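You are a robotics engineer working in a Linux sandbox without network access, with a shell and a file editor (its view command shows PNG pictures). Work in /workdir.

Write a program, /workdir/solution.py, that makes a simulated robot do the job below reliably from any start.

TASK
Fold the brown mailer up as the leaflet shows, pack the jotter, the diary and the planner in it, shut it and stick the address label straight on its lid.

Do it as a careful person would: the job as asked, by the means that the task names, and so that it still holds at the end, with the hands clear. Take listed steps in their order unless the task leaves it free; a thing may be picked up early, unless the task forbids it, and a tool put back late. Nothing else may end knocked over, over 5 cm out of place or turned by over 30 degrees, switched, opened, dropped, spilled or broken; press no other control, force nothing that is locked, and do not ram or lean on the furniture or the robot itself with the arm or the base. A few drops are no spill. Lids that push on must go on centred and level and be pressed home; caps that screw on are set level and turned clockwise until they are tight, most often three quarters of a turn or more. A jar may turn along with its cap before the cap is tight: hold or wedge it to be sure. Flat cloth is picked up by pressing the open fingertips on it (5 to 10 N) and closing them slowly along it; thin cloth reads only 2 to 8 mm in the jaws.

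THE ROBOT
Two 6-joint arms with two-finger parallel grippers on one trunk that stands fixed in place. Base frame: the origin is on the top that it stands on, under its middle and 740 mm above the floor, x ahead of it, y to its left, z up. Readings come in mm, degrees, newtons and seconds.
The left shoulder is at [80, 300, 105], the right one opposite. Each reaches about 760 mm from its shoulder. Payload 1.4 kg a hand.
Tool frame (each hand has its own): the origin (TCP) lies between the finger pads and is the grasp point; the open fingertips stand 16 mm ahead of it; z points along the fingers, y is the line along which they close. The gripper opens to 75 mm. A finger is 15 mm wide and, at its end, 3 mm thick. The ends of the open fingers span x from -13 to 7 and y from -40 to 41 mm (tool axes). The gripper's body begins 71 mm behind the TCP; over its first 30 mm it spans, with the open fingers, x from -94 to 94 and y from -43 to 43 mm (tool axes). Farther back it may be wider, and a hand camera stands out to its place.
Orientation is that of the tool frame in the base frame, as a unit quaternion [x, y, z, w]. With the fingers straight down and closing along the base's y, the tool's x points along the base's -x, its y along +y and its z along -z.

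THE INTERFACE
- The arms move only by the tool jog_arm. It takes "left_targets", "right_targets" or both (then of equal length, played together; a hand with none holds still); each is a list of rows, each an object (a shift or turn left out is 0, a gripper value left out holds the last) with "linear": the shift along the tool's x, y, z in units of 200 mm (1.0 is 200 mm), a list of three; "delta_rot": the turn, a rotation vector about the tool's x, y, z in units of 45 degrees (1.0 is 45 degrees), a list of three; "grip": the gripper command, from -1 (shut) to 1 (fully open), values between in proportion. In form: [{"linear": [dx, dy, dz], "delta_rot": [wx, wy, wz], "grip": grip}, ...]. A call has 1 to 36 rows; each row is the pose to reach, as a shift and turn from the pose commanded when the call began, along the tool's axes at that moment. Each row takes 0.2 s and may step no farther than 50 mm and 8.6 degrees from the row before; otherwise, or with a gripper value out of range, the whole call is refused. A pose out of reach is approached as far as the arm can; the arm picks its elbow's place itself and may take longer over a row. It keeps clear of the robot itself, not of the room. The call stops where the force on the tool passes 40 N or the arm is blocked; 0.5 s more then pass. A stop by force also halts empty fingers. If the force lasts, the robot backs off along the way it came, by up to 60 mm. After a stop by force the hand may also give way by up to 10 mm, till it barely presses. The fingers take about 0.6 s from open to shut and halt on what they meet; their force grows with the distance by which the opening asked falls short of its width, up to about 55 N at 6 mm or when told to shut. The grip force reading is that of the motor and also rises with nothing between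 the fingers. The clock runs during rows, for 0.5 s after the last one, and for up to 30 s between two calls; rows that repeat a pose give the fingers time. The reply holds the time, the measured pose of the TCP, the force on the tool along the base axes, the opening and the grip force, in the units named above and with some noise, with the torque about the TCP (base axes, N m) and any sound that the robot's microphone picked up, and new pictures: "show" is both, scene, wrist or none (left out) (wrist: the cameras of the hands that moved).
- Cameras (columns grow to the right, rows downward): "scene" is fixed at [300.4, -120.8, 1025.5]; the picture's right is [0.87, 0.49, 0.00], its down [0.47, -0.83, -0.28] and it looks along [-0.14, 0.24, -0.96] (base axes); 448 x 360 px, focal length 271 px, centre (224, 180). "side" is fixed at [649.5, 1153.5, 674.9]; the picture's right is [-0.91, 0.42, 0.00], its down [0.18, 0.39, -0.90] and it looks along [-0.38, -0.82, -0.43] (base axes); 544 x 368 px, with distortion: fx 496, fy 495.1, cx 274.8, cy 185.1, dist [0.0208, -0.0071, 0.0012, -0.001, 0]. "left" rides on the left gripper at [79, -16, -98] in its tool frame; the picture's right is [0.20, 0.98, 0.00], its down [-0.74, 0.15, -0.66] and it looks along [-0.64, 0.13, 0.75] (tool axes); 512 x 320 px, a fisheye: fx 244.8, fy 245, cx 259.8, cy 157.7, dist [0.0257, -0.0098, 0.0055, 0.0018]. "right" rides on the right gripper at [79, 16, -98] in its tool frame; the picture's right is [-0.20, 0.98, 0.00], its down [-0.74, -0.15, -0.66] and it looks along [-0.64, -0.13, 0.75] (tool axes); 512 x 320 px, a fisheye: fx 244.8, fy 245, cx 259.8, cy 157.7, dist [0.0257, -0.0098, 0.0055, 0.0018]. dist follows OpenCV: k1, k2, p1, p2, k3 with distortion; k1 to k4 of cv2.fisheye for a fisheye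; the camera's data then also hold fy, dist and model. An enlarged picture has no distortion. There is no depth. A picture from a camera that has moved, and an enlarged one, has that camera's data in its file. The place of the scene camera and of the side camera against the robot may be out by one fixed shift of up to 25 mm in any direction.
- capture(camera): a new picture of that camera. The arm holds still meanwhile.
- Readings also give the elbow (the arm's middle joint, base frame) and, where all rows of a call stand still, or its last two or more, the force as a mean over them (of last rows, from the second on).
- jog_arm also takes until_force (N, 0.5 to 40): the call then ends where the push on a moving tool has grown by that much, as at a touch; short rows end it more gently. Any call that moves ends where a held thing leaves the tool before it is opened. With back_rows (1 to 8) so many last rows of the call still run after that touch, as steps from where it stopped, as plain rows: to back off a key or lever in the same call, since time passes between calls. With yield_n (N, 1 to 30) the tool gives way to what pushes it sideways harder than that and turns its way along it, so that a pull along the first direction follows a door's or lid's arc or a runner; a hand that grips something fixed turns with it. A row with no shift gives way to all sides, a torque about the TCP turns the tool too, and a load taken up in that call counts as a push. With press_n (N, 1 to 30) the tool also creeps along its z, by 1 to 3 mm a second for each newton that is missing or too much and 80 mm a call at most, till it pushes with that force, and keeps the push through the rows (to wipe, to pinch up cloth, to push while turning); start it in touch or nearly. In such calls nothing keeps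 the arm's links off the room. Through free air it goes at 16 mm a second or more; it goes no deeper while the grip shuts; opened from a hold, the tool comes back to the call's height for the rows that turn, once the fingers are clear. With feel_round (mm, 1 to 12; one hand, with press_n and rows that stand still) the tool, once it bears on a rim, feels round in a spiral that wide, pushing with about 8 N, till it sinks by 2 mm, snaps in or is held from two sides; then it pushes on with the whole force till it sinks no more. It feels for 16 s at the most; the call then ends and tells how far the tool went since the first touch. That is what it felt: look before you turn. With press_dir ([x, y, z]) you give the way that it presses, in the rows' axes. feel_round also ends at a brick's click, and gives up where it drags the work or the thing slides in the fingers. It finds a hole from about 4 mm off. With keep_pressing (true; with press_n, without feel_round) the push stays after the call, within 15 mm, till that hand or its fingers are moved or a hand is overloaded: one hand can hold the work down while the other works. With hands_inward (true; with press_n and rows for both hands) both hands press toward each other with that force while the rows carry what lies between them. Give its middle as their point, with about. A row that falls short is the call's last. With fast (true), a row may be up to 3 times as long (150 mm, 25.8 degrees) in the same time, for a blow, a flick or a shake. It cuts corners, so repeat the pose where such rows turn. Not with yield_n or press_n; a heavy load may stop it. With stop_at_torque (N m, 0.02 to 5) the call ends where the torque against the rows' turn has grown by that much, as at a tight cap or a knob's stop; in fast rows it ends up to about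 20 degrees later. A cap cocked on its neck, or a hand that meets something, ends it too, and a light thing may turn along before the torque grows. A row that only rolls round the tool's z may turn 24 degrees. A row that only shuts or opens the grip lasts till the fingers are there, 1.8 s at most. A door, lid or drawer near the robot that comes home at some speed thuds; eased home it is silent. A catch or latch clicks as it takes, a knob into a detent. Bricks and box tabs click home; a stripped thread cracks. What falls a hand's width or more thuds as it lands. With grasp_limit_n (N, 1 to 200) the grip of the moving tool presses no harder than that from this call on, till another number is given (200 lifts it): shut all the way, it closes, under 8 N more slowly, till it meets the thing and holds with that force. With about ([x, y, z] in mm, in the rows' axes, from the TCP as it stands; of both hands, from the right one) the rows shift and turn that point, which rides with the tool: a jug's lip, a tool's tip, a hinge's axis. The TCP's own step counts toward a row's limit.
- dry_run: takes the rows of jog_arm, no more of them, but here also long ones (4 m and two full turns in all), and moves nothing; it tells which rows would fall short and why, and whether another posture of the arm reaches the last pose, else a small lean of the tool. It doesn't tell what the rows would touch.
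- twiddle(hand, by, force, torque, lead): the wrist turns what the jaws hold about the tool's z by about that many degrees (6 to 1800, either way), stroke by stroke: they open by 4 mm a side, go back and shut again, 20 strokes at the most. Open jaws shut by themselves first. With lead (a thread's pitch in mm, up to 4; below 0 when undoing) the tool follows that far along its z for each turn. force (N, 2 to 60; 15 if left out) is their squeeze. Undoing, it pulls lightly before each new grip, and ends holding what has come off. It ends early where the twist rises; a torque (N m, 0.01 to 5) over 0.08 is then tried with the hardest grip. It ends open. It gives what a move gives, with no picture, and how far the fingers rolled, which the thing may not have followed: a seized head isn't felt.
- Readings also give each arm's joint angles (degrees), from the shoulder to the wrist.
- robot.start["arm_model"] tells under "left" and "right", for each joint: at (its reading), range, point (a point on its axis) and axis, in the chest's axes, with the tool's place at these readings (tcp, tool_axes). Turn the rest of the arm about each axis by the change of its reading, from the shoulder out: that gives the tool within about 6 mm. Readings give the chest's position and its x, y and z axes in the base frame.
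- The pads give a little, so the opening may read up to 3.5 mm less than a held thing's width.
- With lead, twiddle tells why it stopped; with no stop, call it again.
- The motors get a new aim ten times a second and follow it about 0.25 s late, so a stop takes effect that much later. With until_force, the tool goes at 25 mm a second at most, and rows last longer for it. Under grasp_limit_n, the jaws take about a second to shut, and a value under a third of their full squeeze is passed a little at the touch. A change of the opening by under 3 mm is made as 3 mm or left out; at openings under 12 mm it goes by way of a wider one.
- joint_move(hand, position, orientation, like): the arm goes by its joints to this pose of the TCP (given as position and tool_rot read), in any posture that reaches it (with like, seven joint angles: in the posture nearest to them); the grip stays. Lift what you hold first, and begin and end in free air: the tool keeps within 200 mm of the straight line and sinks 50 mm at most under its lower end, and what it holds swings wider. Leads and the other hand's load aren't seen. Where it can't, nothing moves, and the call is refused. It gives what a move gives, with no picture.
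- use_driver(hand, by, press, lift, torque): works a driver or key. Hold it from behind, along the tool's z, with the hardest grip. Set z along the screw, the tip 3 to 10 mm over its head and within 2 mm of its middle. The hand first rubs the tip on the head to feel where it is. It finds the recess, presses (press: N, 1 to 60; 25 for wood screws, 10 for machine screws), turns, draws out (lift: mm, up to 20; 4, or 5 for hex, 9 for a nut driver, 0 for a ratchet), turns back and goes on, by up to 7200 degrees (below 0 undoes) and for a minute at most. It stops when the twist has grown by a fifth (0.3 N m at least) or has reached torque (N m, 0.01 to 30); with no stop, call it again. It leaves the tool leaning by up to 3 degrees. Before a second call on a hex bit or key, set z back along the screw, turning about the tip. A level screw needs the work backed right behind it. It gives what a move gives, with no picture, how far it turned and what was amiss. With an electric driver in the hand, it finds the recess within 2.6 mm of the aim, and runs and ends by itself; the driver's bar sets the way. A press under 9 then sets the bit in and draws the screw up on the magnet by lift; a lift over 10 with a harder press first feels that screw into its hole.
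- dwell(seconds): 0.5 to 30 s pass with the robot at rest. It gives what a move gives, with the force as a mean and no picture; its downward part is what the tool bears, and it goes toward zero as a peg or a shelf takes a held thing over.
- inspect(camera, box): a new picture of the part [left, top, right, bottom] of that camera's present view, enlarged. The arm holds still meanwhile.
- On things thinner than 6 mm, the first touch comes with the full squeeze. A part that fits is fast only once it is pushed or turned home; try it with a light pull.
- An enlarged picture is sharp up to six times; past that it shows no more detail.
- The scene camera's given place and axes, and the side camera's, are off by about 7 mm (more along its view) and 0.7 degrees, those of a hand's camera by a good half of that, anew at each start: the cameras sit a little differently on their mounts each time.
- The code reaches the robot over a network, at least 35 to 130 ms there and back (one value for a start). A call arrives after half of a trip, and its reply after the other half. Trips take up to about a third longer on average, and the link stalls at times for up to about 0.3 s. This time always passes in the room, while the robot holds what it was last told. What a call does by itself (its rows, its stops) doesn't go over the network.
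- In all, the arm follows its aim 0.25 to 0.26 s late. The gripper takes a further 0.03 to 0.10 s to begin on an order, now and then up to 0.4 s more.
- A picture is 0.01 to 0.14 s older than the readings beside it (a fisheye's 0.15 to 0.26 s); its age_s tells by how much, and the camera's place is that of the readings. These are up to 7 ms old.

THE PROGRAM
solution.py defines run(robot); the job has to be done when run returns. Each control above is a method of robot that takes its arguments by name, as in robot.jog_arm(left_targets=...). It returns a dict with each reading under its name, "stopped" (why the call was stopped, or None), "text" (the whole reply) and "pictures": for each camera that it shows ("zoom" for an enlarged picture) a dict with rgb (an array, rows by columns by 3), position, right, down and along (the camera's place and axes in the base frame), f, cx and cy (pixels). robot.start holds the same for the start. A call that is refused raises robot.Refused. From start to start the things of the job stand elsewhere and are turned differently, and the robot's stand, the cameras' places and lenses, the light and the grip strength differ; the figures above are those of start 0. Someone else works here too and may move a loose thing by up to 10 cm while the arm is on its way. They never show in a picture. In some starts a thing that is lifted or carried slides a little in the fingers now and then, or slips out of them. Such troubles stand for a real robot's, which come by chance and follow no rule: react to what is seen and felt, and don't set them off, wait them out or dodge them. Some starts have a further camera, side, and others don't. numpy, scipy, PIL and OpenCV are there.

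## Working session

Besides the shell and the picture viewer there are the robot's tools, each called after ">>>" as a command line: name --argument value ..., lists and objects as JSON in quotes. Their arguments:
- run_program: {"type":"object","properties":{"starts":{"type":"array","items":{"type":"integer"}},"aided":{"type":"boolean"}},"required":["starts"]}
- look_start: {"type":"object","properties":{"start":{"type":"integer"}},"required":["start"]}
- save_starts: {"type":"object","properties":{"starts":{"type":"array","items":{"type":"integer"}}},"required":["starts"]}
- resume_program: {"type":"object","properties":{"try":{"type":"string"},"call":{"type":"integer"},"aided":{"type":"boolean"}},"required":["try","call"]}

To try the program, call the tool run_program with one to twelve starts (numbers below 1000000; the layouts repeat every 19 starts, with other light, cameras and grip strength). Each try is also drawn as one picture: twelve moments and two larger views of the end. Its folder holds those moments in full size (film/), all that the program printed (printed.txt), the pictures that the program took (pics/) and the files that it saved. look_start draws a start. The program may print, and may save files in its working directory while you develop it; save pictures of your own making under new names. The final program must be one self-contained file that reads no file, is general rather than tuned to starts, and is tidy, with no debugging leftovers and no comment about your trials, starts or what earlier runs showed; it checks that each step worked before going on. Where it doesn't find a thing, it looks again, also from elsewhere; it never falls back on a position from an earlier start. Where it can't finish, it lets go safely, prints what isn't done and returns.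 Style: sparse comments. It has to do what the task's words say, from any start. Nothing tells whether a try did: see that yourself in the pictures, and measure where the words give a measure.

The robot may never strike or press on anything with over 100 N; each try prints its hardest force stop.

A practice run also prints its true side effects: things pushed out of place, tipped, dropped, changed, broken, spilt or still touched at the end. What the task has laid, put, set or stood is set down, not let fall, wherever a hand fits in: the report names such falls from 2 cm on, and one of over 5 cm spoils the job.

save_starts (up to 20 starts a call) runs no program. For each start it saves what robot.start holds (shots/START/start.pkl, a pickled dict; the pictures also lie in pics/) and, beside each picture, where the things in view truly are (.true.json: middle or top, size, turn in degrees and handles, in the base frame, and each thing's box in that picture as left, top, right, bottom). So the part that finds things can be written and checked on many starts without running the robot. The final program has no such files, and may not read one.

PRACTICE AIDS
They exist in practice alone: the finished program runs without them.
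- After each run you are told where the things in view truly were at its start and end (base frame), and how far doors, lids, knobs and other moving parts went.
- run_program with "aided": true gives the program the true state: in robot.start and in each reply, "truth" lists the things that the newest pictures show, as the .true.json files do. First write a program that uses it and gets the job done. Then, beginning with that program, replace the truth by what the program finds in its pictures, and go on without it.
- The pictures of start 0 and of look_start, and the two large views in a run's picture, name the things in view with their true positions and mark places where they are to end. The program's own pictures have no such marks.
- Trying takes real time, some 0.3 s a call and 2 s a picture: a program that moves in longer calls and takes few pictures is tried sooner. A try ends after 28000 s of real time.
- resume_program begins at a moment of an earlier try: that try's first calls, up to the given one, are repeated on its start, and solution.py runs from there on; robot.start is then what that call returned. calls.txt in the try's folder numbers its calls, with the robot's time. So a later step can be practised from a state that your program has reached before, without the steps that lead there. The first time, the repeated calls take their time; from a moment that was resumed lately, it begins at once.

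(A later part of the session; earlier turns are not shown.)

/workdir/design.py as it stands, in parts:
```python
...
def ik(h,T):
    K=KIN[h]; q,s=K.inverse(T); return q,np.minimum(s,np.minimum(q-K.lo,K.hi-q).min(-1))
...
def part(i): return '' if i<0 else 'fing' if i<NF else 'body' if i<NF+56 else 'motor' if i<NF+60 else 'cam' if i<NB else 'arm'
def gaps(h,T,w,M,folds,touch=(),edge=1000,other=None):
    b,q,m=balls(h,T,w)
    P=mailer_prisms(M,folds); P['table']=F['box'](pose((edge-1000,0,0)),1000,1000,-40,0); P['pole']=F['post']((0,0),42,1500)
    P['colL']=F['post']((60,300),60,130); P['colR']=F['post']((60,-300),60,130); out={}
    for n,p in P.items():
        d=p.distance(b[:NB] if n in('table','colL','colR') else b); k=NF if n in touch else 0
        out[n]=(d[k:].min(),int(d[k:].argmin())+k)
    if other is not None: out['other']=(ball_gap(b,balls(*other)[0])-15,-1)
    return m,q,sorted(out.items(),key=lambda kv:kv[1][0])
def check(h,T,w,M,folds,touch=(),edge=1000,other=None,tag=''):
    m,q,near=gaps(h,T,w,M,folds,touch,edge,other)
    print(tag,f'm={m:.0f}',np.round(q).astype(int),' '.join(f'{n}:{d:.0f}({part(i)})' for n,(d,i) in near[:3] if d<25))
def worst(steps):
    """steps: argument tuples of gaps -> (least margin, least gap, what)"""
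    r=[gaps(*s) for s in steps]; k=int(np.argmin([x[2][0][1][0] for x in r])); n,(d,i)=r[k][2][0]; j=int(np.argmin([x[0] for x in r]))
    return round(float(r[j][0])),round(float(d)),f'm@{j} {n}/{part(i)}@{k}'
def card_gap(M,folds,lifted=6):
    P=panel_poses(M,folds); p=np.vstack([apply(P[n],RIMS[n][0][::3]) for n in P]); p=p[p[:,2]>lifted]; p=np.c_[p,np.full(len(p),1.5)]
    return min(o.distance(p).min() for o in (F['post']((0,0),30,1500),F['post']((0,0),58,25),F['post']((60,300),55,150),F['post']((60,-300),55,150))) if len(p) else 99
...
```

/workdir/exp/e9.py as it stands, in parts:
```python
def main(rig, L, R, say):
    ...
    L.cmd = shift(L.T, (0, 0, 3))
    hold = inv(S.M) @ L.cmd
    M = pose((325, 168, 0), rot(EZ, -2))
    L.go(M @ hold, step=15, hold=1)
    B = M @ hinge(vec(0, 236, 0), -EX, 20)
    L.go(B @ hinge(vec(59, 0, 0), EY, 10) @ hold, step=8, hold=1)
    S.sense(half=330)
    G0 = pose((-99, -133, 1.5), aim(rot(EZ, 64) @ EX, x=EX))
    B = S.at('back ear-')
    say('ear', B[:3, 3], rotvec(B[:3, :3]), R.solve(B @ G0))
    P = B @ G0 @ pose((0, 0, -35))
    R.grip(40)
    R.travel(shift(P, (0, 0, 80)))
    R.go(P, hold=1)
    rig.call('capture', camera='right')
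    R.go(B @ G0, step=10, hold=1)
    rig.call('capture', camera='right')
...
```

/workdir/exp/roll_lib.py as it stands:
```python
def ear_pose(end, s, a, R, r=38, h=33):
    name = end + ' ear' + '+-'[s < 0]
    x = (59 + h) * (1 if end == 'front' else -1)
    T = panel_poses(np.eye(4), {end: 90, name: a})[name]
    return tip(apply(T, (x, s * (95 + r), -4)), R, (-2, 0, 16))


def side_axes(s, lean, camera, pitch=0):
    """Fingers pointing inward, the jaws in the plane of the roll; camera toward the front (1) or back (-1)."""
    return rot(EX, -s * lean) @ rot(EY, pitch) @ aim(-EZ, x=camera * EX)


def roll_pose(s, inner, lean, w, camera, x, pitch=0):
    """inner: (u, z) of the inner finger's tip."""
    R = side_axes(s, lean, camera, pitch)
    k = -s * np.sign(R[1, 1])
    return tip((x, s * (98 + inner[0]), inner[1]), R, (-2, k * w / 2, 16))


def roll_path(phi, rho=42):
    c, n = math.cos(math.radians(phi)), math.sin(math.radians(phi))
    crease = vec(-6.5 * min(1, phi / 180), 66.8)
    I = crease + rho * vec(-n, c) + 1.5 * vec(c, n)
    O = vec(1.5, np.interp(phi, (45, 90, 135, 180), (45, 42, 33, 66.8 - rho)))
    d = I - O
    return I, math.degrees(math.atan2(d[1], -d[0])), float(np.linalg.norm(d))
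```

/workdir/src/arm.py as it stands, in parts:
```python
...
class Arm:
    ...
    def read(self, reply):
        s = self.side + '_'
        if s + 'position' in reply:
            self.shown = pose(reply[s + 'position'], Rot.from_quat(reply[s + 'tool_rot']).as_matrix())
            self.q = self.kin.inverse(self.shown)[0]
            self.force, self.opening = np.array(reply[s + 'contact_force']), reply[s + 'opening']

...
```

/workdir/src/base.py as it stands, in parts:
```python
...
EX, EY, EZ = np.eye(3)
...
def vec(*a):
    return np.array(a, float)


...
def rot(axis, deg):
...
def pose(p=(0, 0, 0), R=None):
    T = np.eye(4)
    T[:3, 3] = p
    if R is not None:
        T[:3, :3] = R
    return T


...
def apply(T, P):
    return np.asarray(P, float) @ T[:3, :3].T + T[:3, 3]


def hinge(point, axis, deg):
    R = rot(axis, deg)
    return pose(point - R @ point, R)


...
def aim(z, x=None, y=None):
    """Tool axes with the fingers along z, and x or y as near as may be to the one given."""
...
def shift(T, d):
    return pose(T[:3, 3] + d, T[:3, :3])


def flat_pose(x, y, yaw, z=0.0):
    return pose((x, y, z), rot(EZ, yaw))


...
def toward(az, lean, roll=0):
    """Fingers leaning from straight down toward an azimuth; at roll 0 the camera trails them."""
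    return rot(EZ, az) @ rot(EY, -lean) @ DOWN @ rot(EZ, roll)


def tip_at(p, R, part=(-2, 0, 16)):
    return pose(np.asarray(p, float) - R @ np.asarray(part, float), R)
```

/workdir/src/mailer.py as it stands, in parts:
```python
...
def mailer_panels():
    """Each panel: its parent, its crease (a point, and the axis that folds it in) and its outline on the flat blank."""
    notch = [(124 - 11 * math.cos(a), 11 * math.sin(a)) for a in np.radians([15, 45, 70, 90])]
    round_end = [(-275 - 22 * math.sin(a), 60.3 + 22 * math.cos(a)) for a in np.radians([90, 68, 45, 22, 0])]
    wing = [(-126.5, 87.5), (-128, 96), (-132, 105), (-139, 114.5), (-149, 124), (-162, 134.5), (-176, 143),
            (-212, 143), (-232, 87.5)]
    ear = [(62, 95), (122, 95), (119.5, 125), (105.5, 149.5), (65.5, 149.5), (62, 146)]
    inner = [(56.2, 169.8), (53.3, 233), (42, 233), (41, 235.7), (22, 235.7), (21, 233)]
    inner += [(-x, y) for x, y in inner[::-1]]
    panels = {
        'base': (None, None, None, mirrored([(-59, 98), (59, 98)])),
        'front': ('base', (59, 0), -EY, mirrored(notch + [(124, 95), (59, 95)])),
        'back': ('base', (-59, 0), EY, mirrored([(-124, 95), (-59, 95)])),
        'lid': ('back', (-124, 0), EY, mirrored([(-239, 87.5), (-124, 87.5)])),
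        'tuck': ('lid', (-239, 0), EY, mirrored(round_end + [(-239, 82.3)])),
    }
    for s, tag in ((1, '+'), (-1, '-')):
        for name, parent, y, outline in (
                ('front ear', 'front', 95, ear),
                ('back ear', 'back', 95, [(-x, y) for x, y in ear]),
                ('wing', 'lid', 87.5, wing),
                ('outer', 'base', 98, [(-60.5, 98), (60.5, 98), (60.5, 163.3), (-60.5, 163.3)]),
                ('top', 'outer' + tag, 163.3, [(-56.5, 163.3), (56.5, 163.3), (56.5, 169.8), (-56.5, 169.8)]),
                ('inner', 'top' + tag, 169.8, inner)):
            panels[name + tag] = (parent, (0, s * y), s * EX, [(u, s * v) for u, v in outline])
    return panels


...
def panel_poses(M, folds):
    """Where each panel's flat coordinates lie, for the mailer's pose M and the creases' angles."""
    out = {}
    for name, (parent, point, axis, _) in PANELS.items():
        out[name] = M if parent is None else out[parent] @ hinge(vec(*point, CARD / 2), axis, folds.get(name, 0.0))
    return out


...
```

```bash
cd /workdir; cat > d1.py <<'E'
exec(open('design.py').read())
res=[]
for (gx,gy),az,yaw,over,a0,yc in itertools.product(((112,-72),(112,-50)),(122,128,135),(-12,-18,-24),(30,),(15,25),(150,)):
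    G0=pose((gx,gy,1.5),aim(rot(EZ,az)@EX,y=EZ)); out=[]
    for edge in (348,398):
        M=flat_pose(0,yc,yaw); M[0,3]=edge+over-apply(M,(124,gy,0))[0]
        touch=('front','front ear-')
        G=lambda a:panel_poses(M,{'front':a})['front']@G0
        P=M@hinge(vec(gx,0,1.5),-EY,a0)@G0
        st=[('r',P,40,M,{},touch,edge),('r',P@pose((0,0,-35)),40,M,{},touch,edge)]+[('r',G(a),3,M,{'front':a},touch,edge) for a in (a0,45,70,90,105,120)]
        out.append(worst(st))
    res.append((min(min(o[0],o[1]) for o in out),(gx,gy),az,yaw,over,a0,out))
for r in sorted(res,key=lambda r:-r[0])[:6]: print(r)
print('holder')
for xc,yc,yaw,gy,az,sg in ((330,130,-8,70,180,-1),(330,130,-8,70,195,-1),(330,130,-8,30,195,-1),(330,130,-8,70,165,-1),(330,130,-8,70,180,1),(270,150,-18,70,195,-1)):
    M=flat_pose(xc,yc,yaw); G0=pose((104,gy,1.5),aim(rot(EZ,az)@EX,y=sg*EZ)); print(xc,yc,yaw,gy,az,sg)
    for a in (68,78,145): check('l',panel_poses(M,{'front':a})['front']@G0,3,M,{'front':a},('front',),tag=a)
E
python3 d1.py
```

```text
(7, (112, -72), 135, -24, 30, 25, [(16, 7, 'm@1 table/cam@0'), (16, 7, 'm@1 table/cam@0')])
(7, (112, -50), 135, -24, 30, 25, [(17, 7, 'm@1 table/cam@0'), (16, 7, 'm@1 table/cam@0')])
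(6, (112, -50), 135, -18, 30, 25, [(16, 7, 'm@1 table/cam@0'), (6, 7, 'm@1 table/cam@0')])
(5, (112, -72), 135, -18, 30, 25, [(15, 7, 'm@1 table/cam@0'), (5, 7, 'm@1 table/cam@0')])
(5, (112, -72), 135, -24, 30, 15, [(9, 5, 'm@1 table/cam@0'), (9, 5, 'm@1 table/cam@0')])
(5, (112, -50), 135, -24, 30, 15, [(9, 5, 'm@1 table/cam@0'), (9, 5, 'm@1 table/cam@0')])
holder
330 130 -8 70 180 -1
68 m=-6 [ 22  48  59  94  85 -77] front ear+:20(fing)
78 m=9 [ 23  36  77  79  87 -75] front ear+:20(fing)
145 m=13 [ 39  -6 162 -26 115 -71] base:12(fing) table:15(fing) front ear+:20(fing)
330 130 -8 70 195 -1
68 m=-4 [ 16  46  62  92  72 -82] front ear+:13(fing)
78 m=11 [ 17  33  80  77  73 -81] front ear+:13(fing)
145 m=8 [ 27 -13 167 -31  91 -79] base:12(fing) front ear+:13(fing) table:15(fing)
330 130 -8 30 195 -1
68 m=-4 [ 21  47  59  92  70 -77] 
78 m=12 [ 22  34  78  76  73 -75] 
145 m=11 [ 38  -8 164 -32 100 -73] base:12(fing) table:15(fing) back:25(body)
330 130 -8 70 165 -1
68 m=-9 [ 27  52  56  97  97 -72] front:15(body) front ear+:17(fing)
78 m=6 [ 29  40  74  82 100 -70] front:15(body) front ear+:17(fing)
145 m=23 [ 45   4 152 -16 133 -61] base:12(body) table:15(body) front:15(body)
330 130 -8 70 180 1
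68 m=-4 [10 45 65 92 89 92] front ear+:0(fing)
78 m=11 [10 33 82 77 89 92] front ear+:0(fing)
145 m=7 [ 13 -13 168 -30  94  93] front ear+:0(fing) base:12(fing) table:15(fing)
270 150 -18 70 195 -1
68 m=2 [ 19  34  82  86  75 -89] front ear+:13(fing)
78 m=14 [ 19  22  96  74  75 -89] front ear+:13(fing)
145 m=-2 [ 21 -36 177 -16  78 -88] base:12(fing) front ear+:13(fing) table:15(fing)
```

```bash
cd /workdir; cat > d2lib.py <<'E'
exec(open('design.py').read())
exec(open('exp/roll_lib.py').read().replace('tip(','tip_at('))
def holder(M,s,gy=72,a=85,lean=15):
    G0=pose((104,-s*gy,1.5),aim(rot(EZ,180-s*lean)@EX,x=-s*EY))
    return ('l',panel_poses(M,{'front':a})['front']@G0,3)
def state(s,back=85,**kw):
    t='+-'[s<0]; f={'front':85,'back':back,'front ear'+t:88,'back ear'+t:88}
    if s>0: f.update({'front ear-':90,'back ear-':90,'outer-':90,'top-':90,'inner-':90})
    f.update({k.replace('_',' ')+t:v for k,v in kw.items()}); return f
def rollsteps(M,s,cam,x,pitch,edge=348,lid=0):
    t='+-'[s<0]; out=[]
    for phi in (20,60,100,140,180):
        I,l,w=roll_path(phi); f=state(s,back=90 if phi>90 else 80,outer=90,top=min(90,phi),inner=max(0,phi-90)); f['lid']=lid
        out.append(('r',M@roll_pose(s,I,min(l,58),w,cam,x,pitch),w,M,f,('outer'+t,'top'+t,'inner'+t,'front ear'+t,'back ear'+t),edge,holder(M,s)))
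    return out
E
cat > d2.py <<'E'
exec(open('d2lib.py').read())
for s,yaws in ((-1,(-20,-30,-40,-50)),(1,(150,165,180))):
  res=[]
  for yaw,xc,yc,x,pitch in itertools.product(yaws,(260,290),(110,150,190),(-10,0,10),(10,20,30)):
    M=flat_pose(xc,yc,yaw); w=worst(rollsteps(M,s,1,x,pitch)); res.append((min(w[0]-4,w[1]),yaw,xc,yc,x,pitch,w,round(float(ik(*holder(M,s)[:2])[1]))))
  for y in yaws:
    for r in sorted([r for r in res if r[1]==y],key=lambda r:-r[0])[:3]: print(r)
E
python3 d2.py
```

```text
(8, -20, 260, 150, 0, 30, (12, 12, 'm@2 wing-/fing@2'), 23)
(8, -20, 260, 190, 0, 30, (12, 12, 'm@4 wing-/fing@2'), 21)
(6, -20, 260, 110, 10, 20, (13, 6, 'm@2 lid/fing@3'), 24)
(19, -30, 260, 150, 10, 30, (24, 19, 'm@4 front/fing@4'), 20)
(17, -30, 260, 190, 10, 30, (21, 19, 'm@4 front/fing@4'), 13)
(15, -30, 260, 110, 10, 30, (19, 19, 'm@0 front/fing@4'), 21)
(19, -40, 260, 190, 10, 30, (29, 19, 'm@0 front/fing@4'), 6)
(19, -40, 290, 150, 10, 30, (25, 19, 'm@0 front/fing@4'), 11)
(19, -40, 290, 190, 10, 30, (26, 19, 'm@4 front/fing@4'), 5)
(19, -50, 260, 150, 10, 30, (24, 19, 'm@0 front/fing@4'), 6)
(19, -50, 260, 190, 10, 30, (32, 19, 'm@0 front/fing@4'), -1)
(19, -50, 290, 150, 10, 30, (25, 19, 'm@0 front/fing@4'), 3)
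(12, 150, 290, 110, 0, 30, (16, 12, 'm@2 wing+/fing@3'), 22)
(10, 150, 290, 110, 10, 30, (14, 19, 'm@2 front/fing@4'), 22)
(10, 150, 290, 150, 0, 30, (14, 12, 'm@2 wing+/fing@3'), 11)
(19, 165, 260, 150, 10, 30, (23, 19, 'm@0 front/fing@4'), 30)
(19, 165, 290, 150, 10, 30, (25, 19, 'm@0 front/fing@4'), 32)
(17, 165, 290, 190, 10, 30, (21, 19, 'm@4 front/fing@4'), 19)
(19, 180, 260, 150, 10, 30, (23, 19, 'm@0 front/fing@4'), 30)
(19, 180, 260, 190, 10, 30, (30, 19, 'm@0 front/fing@4'), 27)
(19, 180, 290, 150, 10, 30, (27, 19, 'm@0 front/fing@4'), 34)
```

```bash
cd /workdir; cat > d3.py <<'E'
exec(open('d2lib.py').read())
def earsteps(M,s,end,az0,az1,lean,roll,edge=348):
    t='+-'[s<0]; out=[]; name=end+' ear'+t
    for a in (-25,20,80,140):
      for back in (75,88):
        f=state(s,back=back); f[name]=max(a,0); other=('back' if end=='front' else 'front')+' ear'+t; f[other]=0 if end=='back' else 85
        R=toward(-s*np.interp(a,(0,140),(az0,az1)),lean,roll)
        T=panel_poses(M,{**f,name:a})[name]; G=tip_at(apply(T,((92 if end=='front' else -92),s*133,-4)),M[:3,:3]@R)
        out.append(('r',G,0,M,f,(name,),edge,holder(M,s)))
        if end=='front': break
    return out
for s,M in ((-1,flat_pose(260,150,-30)),(1,flat_pose(275,150,170))):
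  for end in ('back','front'):
    res=[]
    for (az0,az1),lean,roll in itertools.product(((90,90),(105,105),(90,120),(75,75),(90,60)),(35,50,62),(-90,-45,0,45,90)):
        w=worst(earsteps(M,s,end,az0,az1,lean,roll)); res.append((min(w[0]-4,w[1]),az0,az1,lean,roll,w))
    print(s,end)
    for r in sorted(res,key=lambda r:-r[0])[:5]: print('  ',r)
E
python3 d3.py
```

```text
-1 back
   (-6, 90, 90, 35, 90, (11, -6, 'm@0 wing-/cam@7'))
   (-6, 90, 120, 35, 90, (11, -6, 'm@0 wing-/body@1'))
   (-9, 105, 105, 62, 0, (19, -9, 'm@3 table/cam@0'))
   (-10, 105, 105, 35, 90, (28, -10, 'm@0 wing-/body@1'))
   (-11, 90, 90, 50, 90, (12, -11, 'm@0 pole/cam@3'))
-1 front
   (22, 75, 75, 50, 0, (31, 22, 'm@1 back ear-/fing@3'))
   (20, 90, 90, 35, -45, (43, 20, 'm@1 front/fing@3'))
   (19, 90, 90, 50, -45, (27, 19, 'm@1 front/fing@3'))
   (19, 75, 75, 35, -45, (47, 19, 'm@0 back ear-/fing@2'))
   (18, 90, 60, 35, -45, (44, 18, 'm@0 other/@3'))
1 back
   (6, 90, 120, 62, -45, (23, 6, 'm@3 front/body@7'))
   (5, 90, 120, 62, 90, (22, 5, 'm@5 wing+/body@7'))
   (3, 105, 105, 62, -45, (21, 3, 'm@3 table/cam@0'))
   (0, 90, 90, 62, -90, (4, 3, 'm@0 front ear+/fing@7'))
   (-4, 90, 90, 50, -90, (0, 6, 'm@0 front ear+/fing@7'))
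1 front
   (22, 75, 75, 50, 0, (33, 22, 'm@0 back ear+/fing@3'))
   (20, 90, 90, 35, 45, (45, 20, 'm@0 front/fing@3'))
   (19, 90, 90, 50, 45, (28, 19, 'm@0 front/fing@3'))
   (19, 75, 75, 35, 45, (50, 19, 'm@0 back ear+/fing@2'))
   (18, 90, 60, 35, 45, (45, 18, 'm@0 other/@3'))
```

```bash
cd /workdir; cat > d4.py <<'E'
exec(open('d2lib.py').read())
def steps(M,s,p,edge=348):
    az0,az1,l0,l1,r0,r1,w0,w1,h=p; t='+-'[s<0]; name='back ear'+t; out=[]
    for a,back in ((-25,75),(-25,86),(20,86),(70,86),(140,86)):
        k=max(a,0)/140; f=state(s,back=back); f[name]=max(a,0); f['front ear'+t]=0
        R=toward(-s*(az0+k*(az1-az0)),l0+k*(l1-l0),-s*(r0+k*(r1-r0))); w=w0+k*(w1-w0)
        T=panel_poses(M,{**f,name:a})[name]; j=-np.sign(R[0,1])
        G=tip_at(apply(T,(-59-h,s*135,-4)),M[:3,:3]@R,(-2,j*w/2,16))
        out.append(('r',G,w,M,f,(name,),edge,holder(M,s)))
    return out
def score(p,cases):
    ws=[worst(steps(M,s,p)) for s,M in cases]; return min(min(w[0]-5,w[1]) for w in ws),ws
cases=((-1,flat_pose(260,150,-30)),(1,flat_pose(275,150,170)))
rng=np.random.default_rng(0)
lo=vec(60,60,20,20,-130,-130,0,0,24); hi=vec(130,140,75,75,130,130,70,70,38)
for p in (vec(95,110,48,48,0,0,60,30,33),vec(95,120,55,55,45,45,30,0,33)):
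    best,ws=score(p,cases)
    for i in range(260):
        c=np.clip(p+rng.normal(size=9)*vec(8,8,5,5,12,12,10,10,3)*(rng.random(9)<.5)*(1-i/330),lo,hi); sc,w=score(c,cases)
        if sc>=best: p,best,ws=c,sc,w
    print(best,p.round(),ws)
E
time python3 d4.py
```

```text
5 [109.  98.  61.  36. -16.   2.  66.  30.  38.] [(25, 5, 'm@0 table/cam@0'), (30, 5, 'm@2 wing+/body@1')]
5 [103. 110.  61.  50. -16.  66.  68.  10.  38.] [(23, 5, 'm@2 table/cam@0'), (27, 5, 'm@2 wing+/body@1')]
real	0m20.755s
user	0m18.868s
sys	0m2.084s
```

```bash
cd /workdir; python3 - <<'E'
s=open('design.py').read()
s=s.replace("out[n]=(d[k:].min(),","out[n]=(d[k:].min()+BONUS.get(n.strip('+-'),0),").replace("def gaps(","BONUS={}\ndef gaps(")
open('design.py','w').write(s)
E
sed -i 's/^rng=/BONUS.update(table=-8,wing=4)\nrng=/; s/^for p in .*/for p in (vec(109,98,58,40,-16,2,66,30,36),vec(103,110,58,50,0,40,68,10,36),vec(100,120,62,62,60,60,20,0,33)):/' d4.py; python3 d4.py
```

```text
7 [100.  96.  62.  45. -32.  34.  70.  38.  38.] [(25, 7, 'm@2 wing-/body@1'), (31, 7, 'm@2 wing+/body@1')]
4 [92. 91. 56. 57. -7. 21. 60. 30. 38.] [(26, 4, 'm@2 wing-/body@1'), (32, 4, 'm@3 wing+/body@1')]
17 [130.  88.  59.  48.  58.  73.   0.   0.  38.] [(27, 17, 'm@2 wing-/body@4'), (26, 17, 'm@4 wing+/body@4')]
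```

```bash
cd /workdir; cat > d5.py <<'E'
exec(open('d2lib.py').read())
print('front')
G0=pose((112,-72,1.5),aim(rot(EZ,133)@EX,y=EZ))
for edge in (348,398):
    M=flat_pose(0,150,-22); M[0,3]=edge+34-apply(M,(124,-72,0))[0]; print(M[:2,3])
    G=lambda a:shift(panel_poses(M,{'front':a})['front']@G0,(0,0,min(4,a/15)))
    t=('front','front ear-')
    check('r',G(25)@pose((0,0,-40)),75,M,{},t,edge); check('r',G(25),75,M,{},(),edge); check('r',G(25),20,M,{},t,edge); check('r',G(120),3,M,{'front':120},t,edge); check('r',G(70)@pose((0,0,-50)),50,M,{'front':65},t,edge)
    H0=pose((104,45,1.5),aim(rot(EZ,178)@EX,y=-EZ)); H=panel_poses(M,{'front':80})['front']@H0
    check('l',H,70,M,{'front':63},(),edge,tag='hold'); check('l',shift(H,(0,0,50)),70,M,{'front':63},(),edge,tag='above')
print('back')
for xc,yc,yaw in ((340,120,0),(340,130,-5)):
    M=flat_pose(xc,yc,yaw); B=M@hinge(vec(0,236,0),-EX,20); f={'front':82}
    h=('l',panel_poses(B,f)['front']@H0,3); check('l',panel_poses(M,{'front':146})['front']@H0,3,M,{'front':146},('front',),tag='over'); check(*h,B,f,('front',),tag='tilt'); check('l',h[1]@pose((0,0,-45)),60,B,f,('front',),tag='off')
    E0=pose((-99,-133,1.5),aim(rot(EZ,64)@EX,x=EX)); t=('back ear-',)
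    check('r',B@E0,60,B,f,t,398,h,tag='ear'); check('r',B@E0@pose((0,0,-40)),60,B,f,t,398,h,tag='pre'); print(card_gap(B,f))
    for a in (0,30,60,90,120,145):
        Bx=shift(M,(-60*min(1,a/70),0,0))@hinge(vec(59,0,0),EY,np.interp(a,(0,90),(34,23))); g={**f,'back':a}
        check('r',panel_poses(Bx,g)['back']@E0,3,Bx,g,t,398,tag=f'{a} {card_gap(Bx,g):.0f}')
E
python3 d5.py
```

```text
front
[294. 150.]
 m=15 [23 44 90 31 17 -3] 
 m=17 [28 44 95 12 19 12] front:7(fing) front ear-:11(fing) table:25(fing)
 m=17 [28 44 95 12 19 12] table:17(fing)
 m=49 [ 67  12 126  -9 109 -24] 
 m=52 [ 36  12 111  19  54 -10] 
hold m=15 [ 31  27  90  73  90 -81] front:15(fing)
above m=4 [ 31  26  81  84  90 -81] front:18(fing)
[344. 150.]
 m=15 [ 21  56  67  49  17 -10] 
 m=16 [25 54 74 30 18  4] front:7(fing) front ear-:11(fing) table:25(fing)
 m=16 [25 54 74 30 18  4] table:17(fing)
 m=55 [ 59  16 120  -9 103 -28] 
 m=50 [ 32  21  99  25  52 -14] 
hold m=9 [ 27  37  74  79  91 -85] front:15(fing)
above m=-2 [ 27  37  64  90  91 -85] front:18(fing)
back
over m=24 [ 48   4 151 -18 130 -57] base:12(fing) table:15(fing) back:22(body)
tilt m=6 [ 15  25  76  82  71 -77] 
off m=-5 [ 13  28  63  93  71 -79] 
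ear m=13 [ 70 -19 162 -35  97 -97] wing-:6(body) inner-:22(cam)
pre m=9 [ 72 -36 166 -22  99 -96] 
22.831840306670912
0 69 m=9 [ 54 -14 166 -48  76 -62] wing-:0(fing) back:21(fing) inner-:22(cam)
30 97 m=20 [ 49 -22 155 -19  65 -44] wing-:0(fing) inner-:21(cam) back:21(fing)
60 120 m=29 [ 42 -16 146  -4  49 -28] wing-:0(fing) inner-:21(cam) back:21(fing)
90 109 m=31 [ 34  -2 136   4  33 -18] wing-:0(fing) inner-:21(cam) back:21(fing)
120 109 m=15 [ 28  17 123  16  17  -9] wing-:0(fing) back:21(fing) inner-:22(cam)
145 109 m=3 [ 26  33 114  26   5  -4] wing-:-0(fing) inner-:2(body) front ear-:4(fing)
over m=20 [ 45   1 155 -24 124 -64] base:12(fing) table:15(fing) back:22(body)
tilt m=3 [ 14  28  73  85  71 -83] 
off m=-9 [ 12  31  59  97  71 -85] 
ear m=17 [ 77 -13 158 -36 109 -93] wing-:6(body) inner-:22(cam)
pre m=13 [ 81 -27 162 -26 112 -91] 
1.8410981587446713
0 54 m=10 [ 63 -11 165 -50  90 -59] wing-:-0(fing) back:21(fing) inner-:22(cam)
30 101 m=20 [ 57 -21 155 -22  77 -38] wing-:0(fing) inner-:21(cam) back:21(fing)
60 131 m=27 [ 49 -18 148 -10  59 -21] wing-:-0(fing) inner-:21(cam) back:21(fing)
90 120 m=34 [ 39  -6 141  -7  40  -7] wing-:0(fing) inner-:21(cam) back:21(fing)
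120 120 m=19 [ 31  12 133  -9  21  11] wing-:-0(fing) back:21(fing) inner-:22(cam)
145 120 m=7 [ 28  28 134 -38   9  45] wing-:-0(fing) inner-:2(body) front ear-:4(fing)
```

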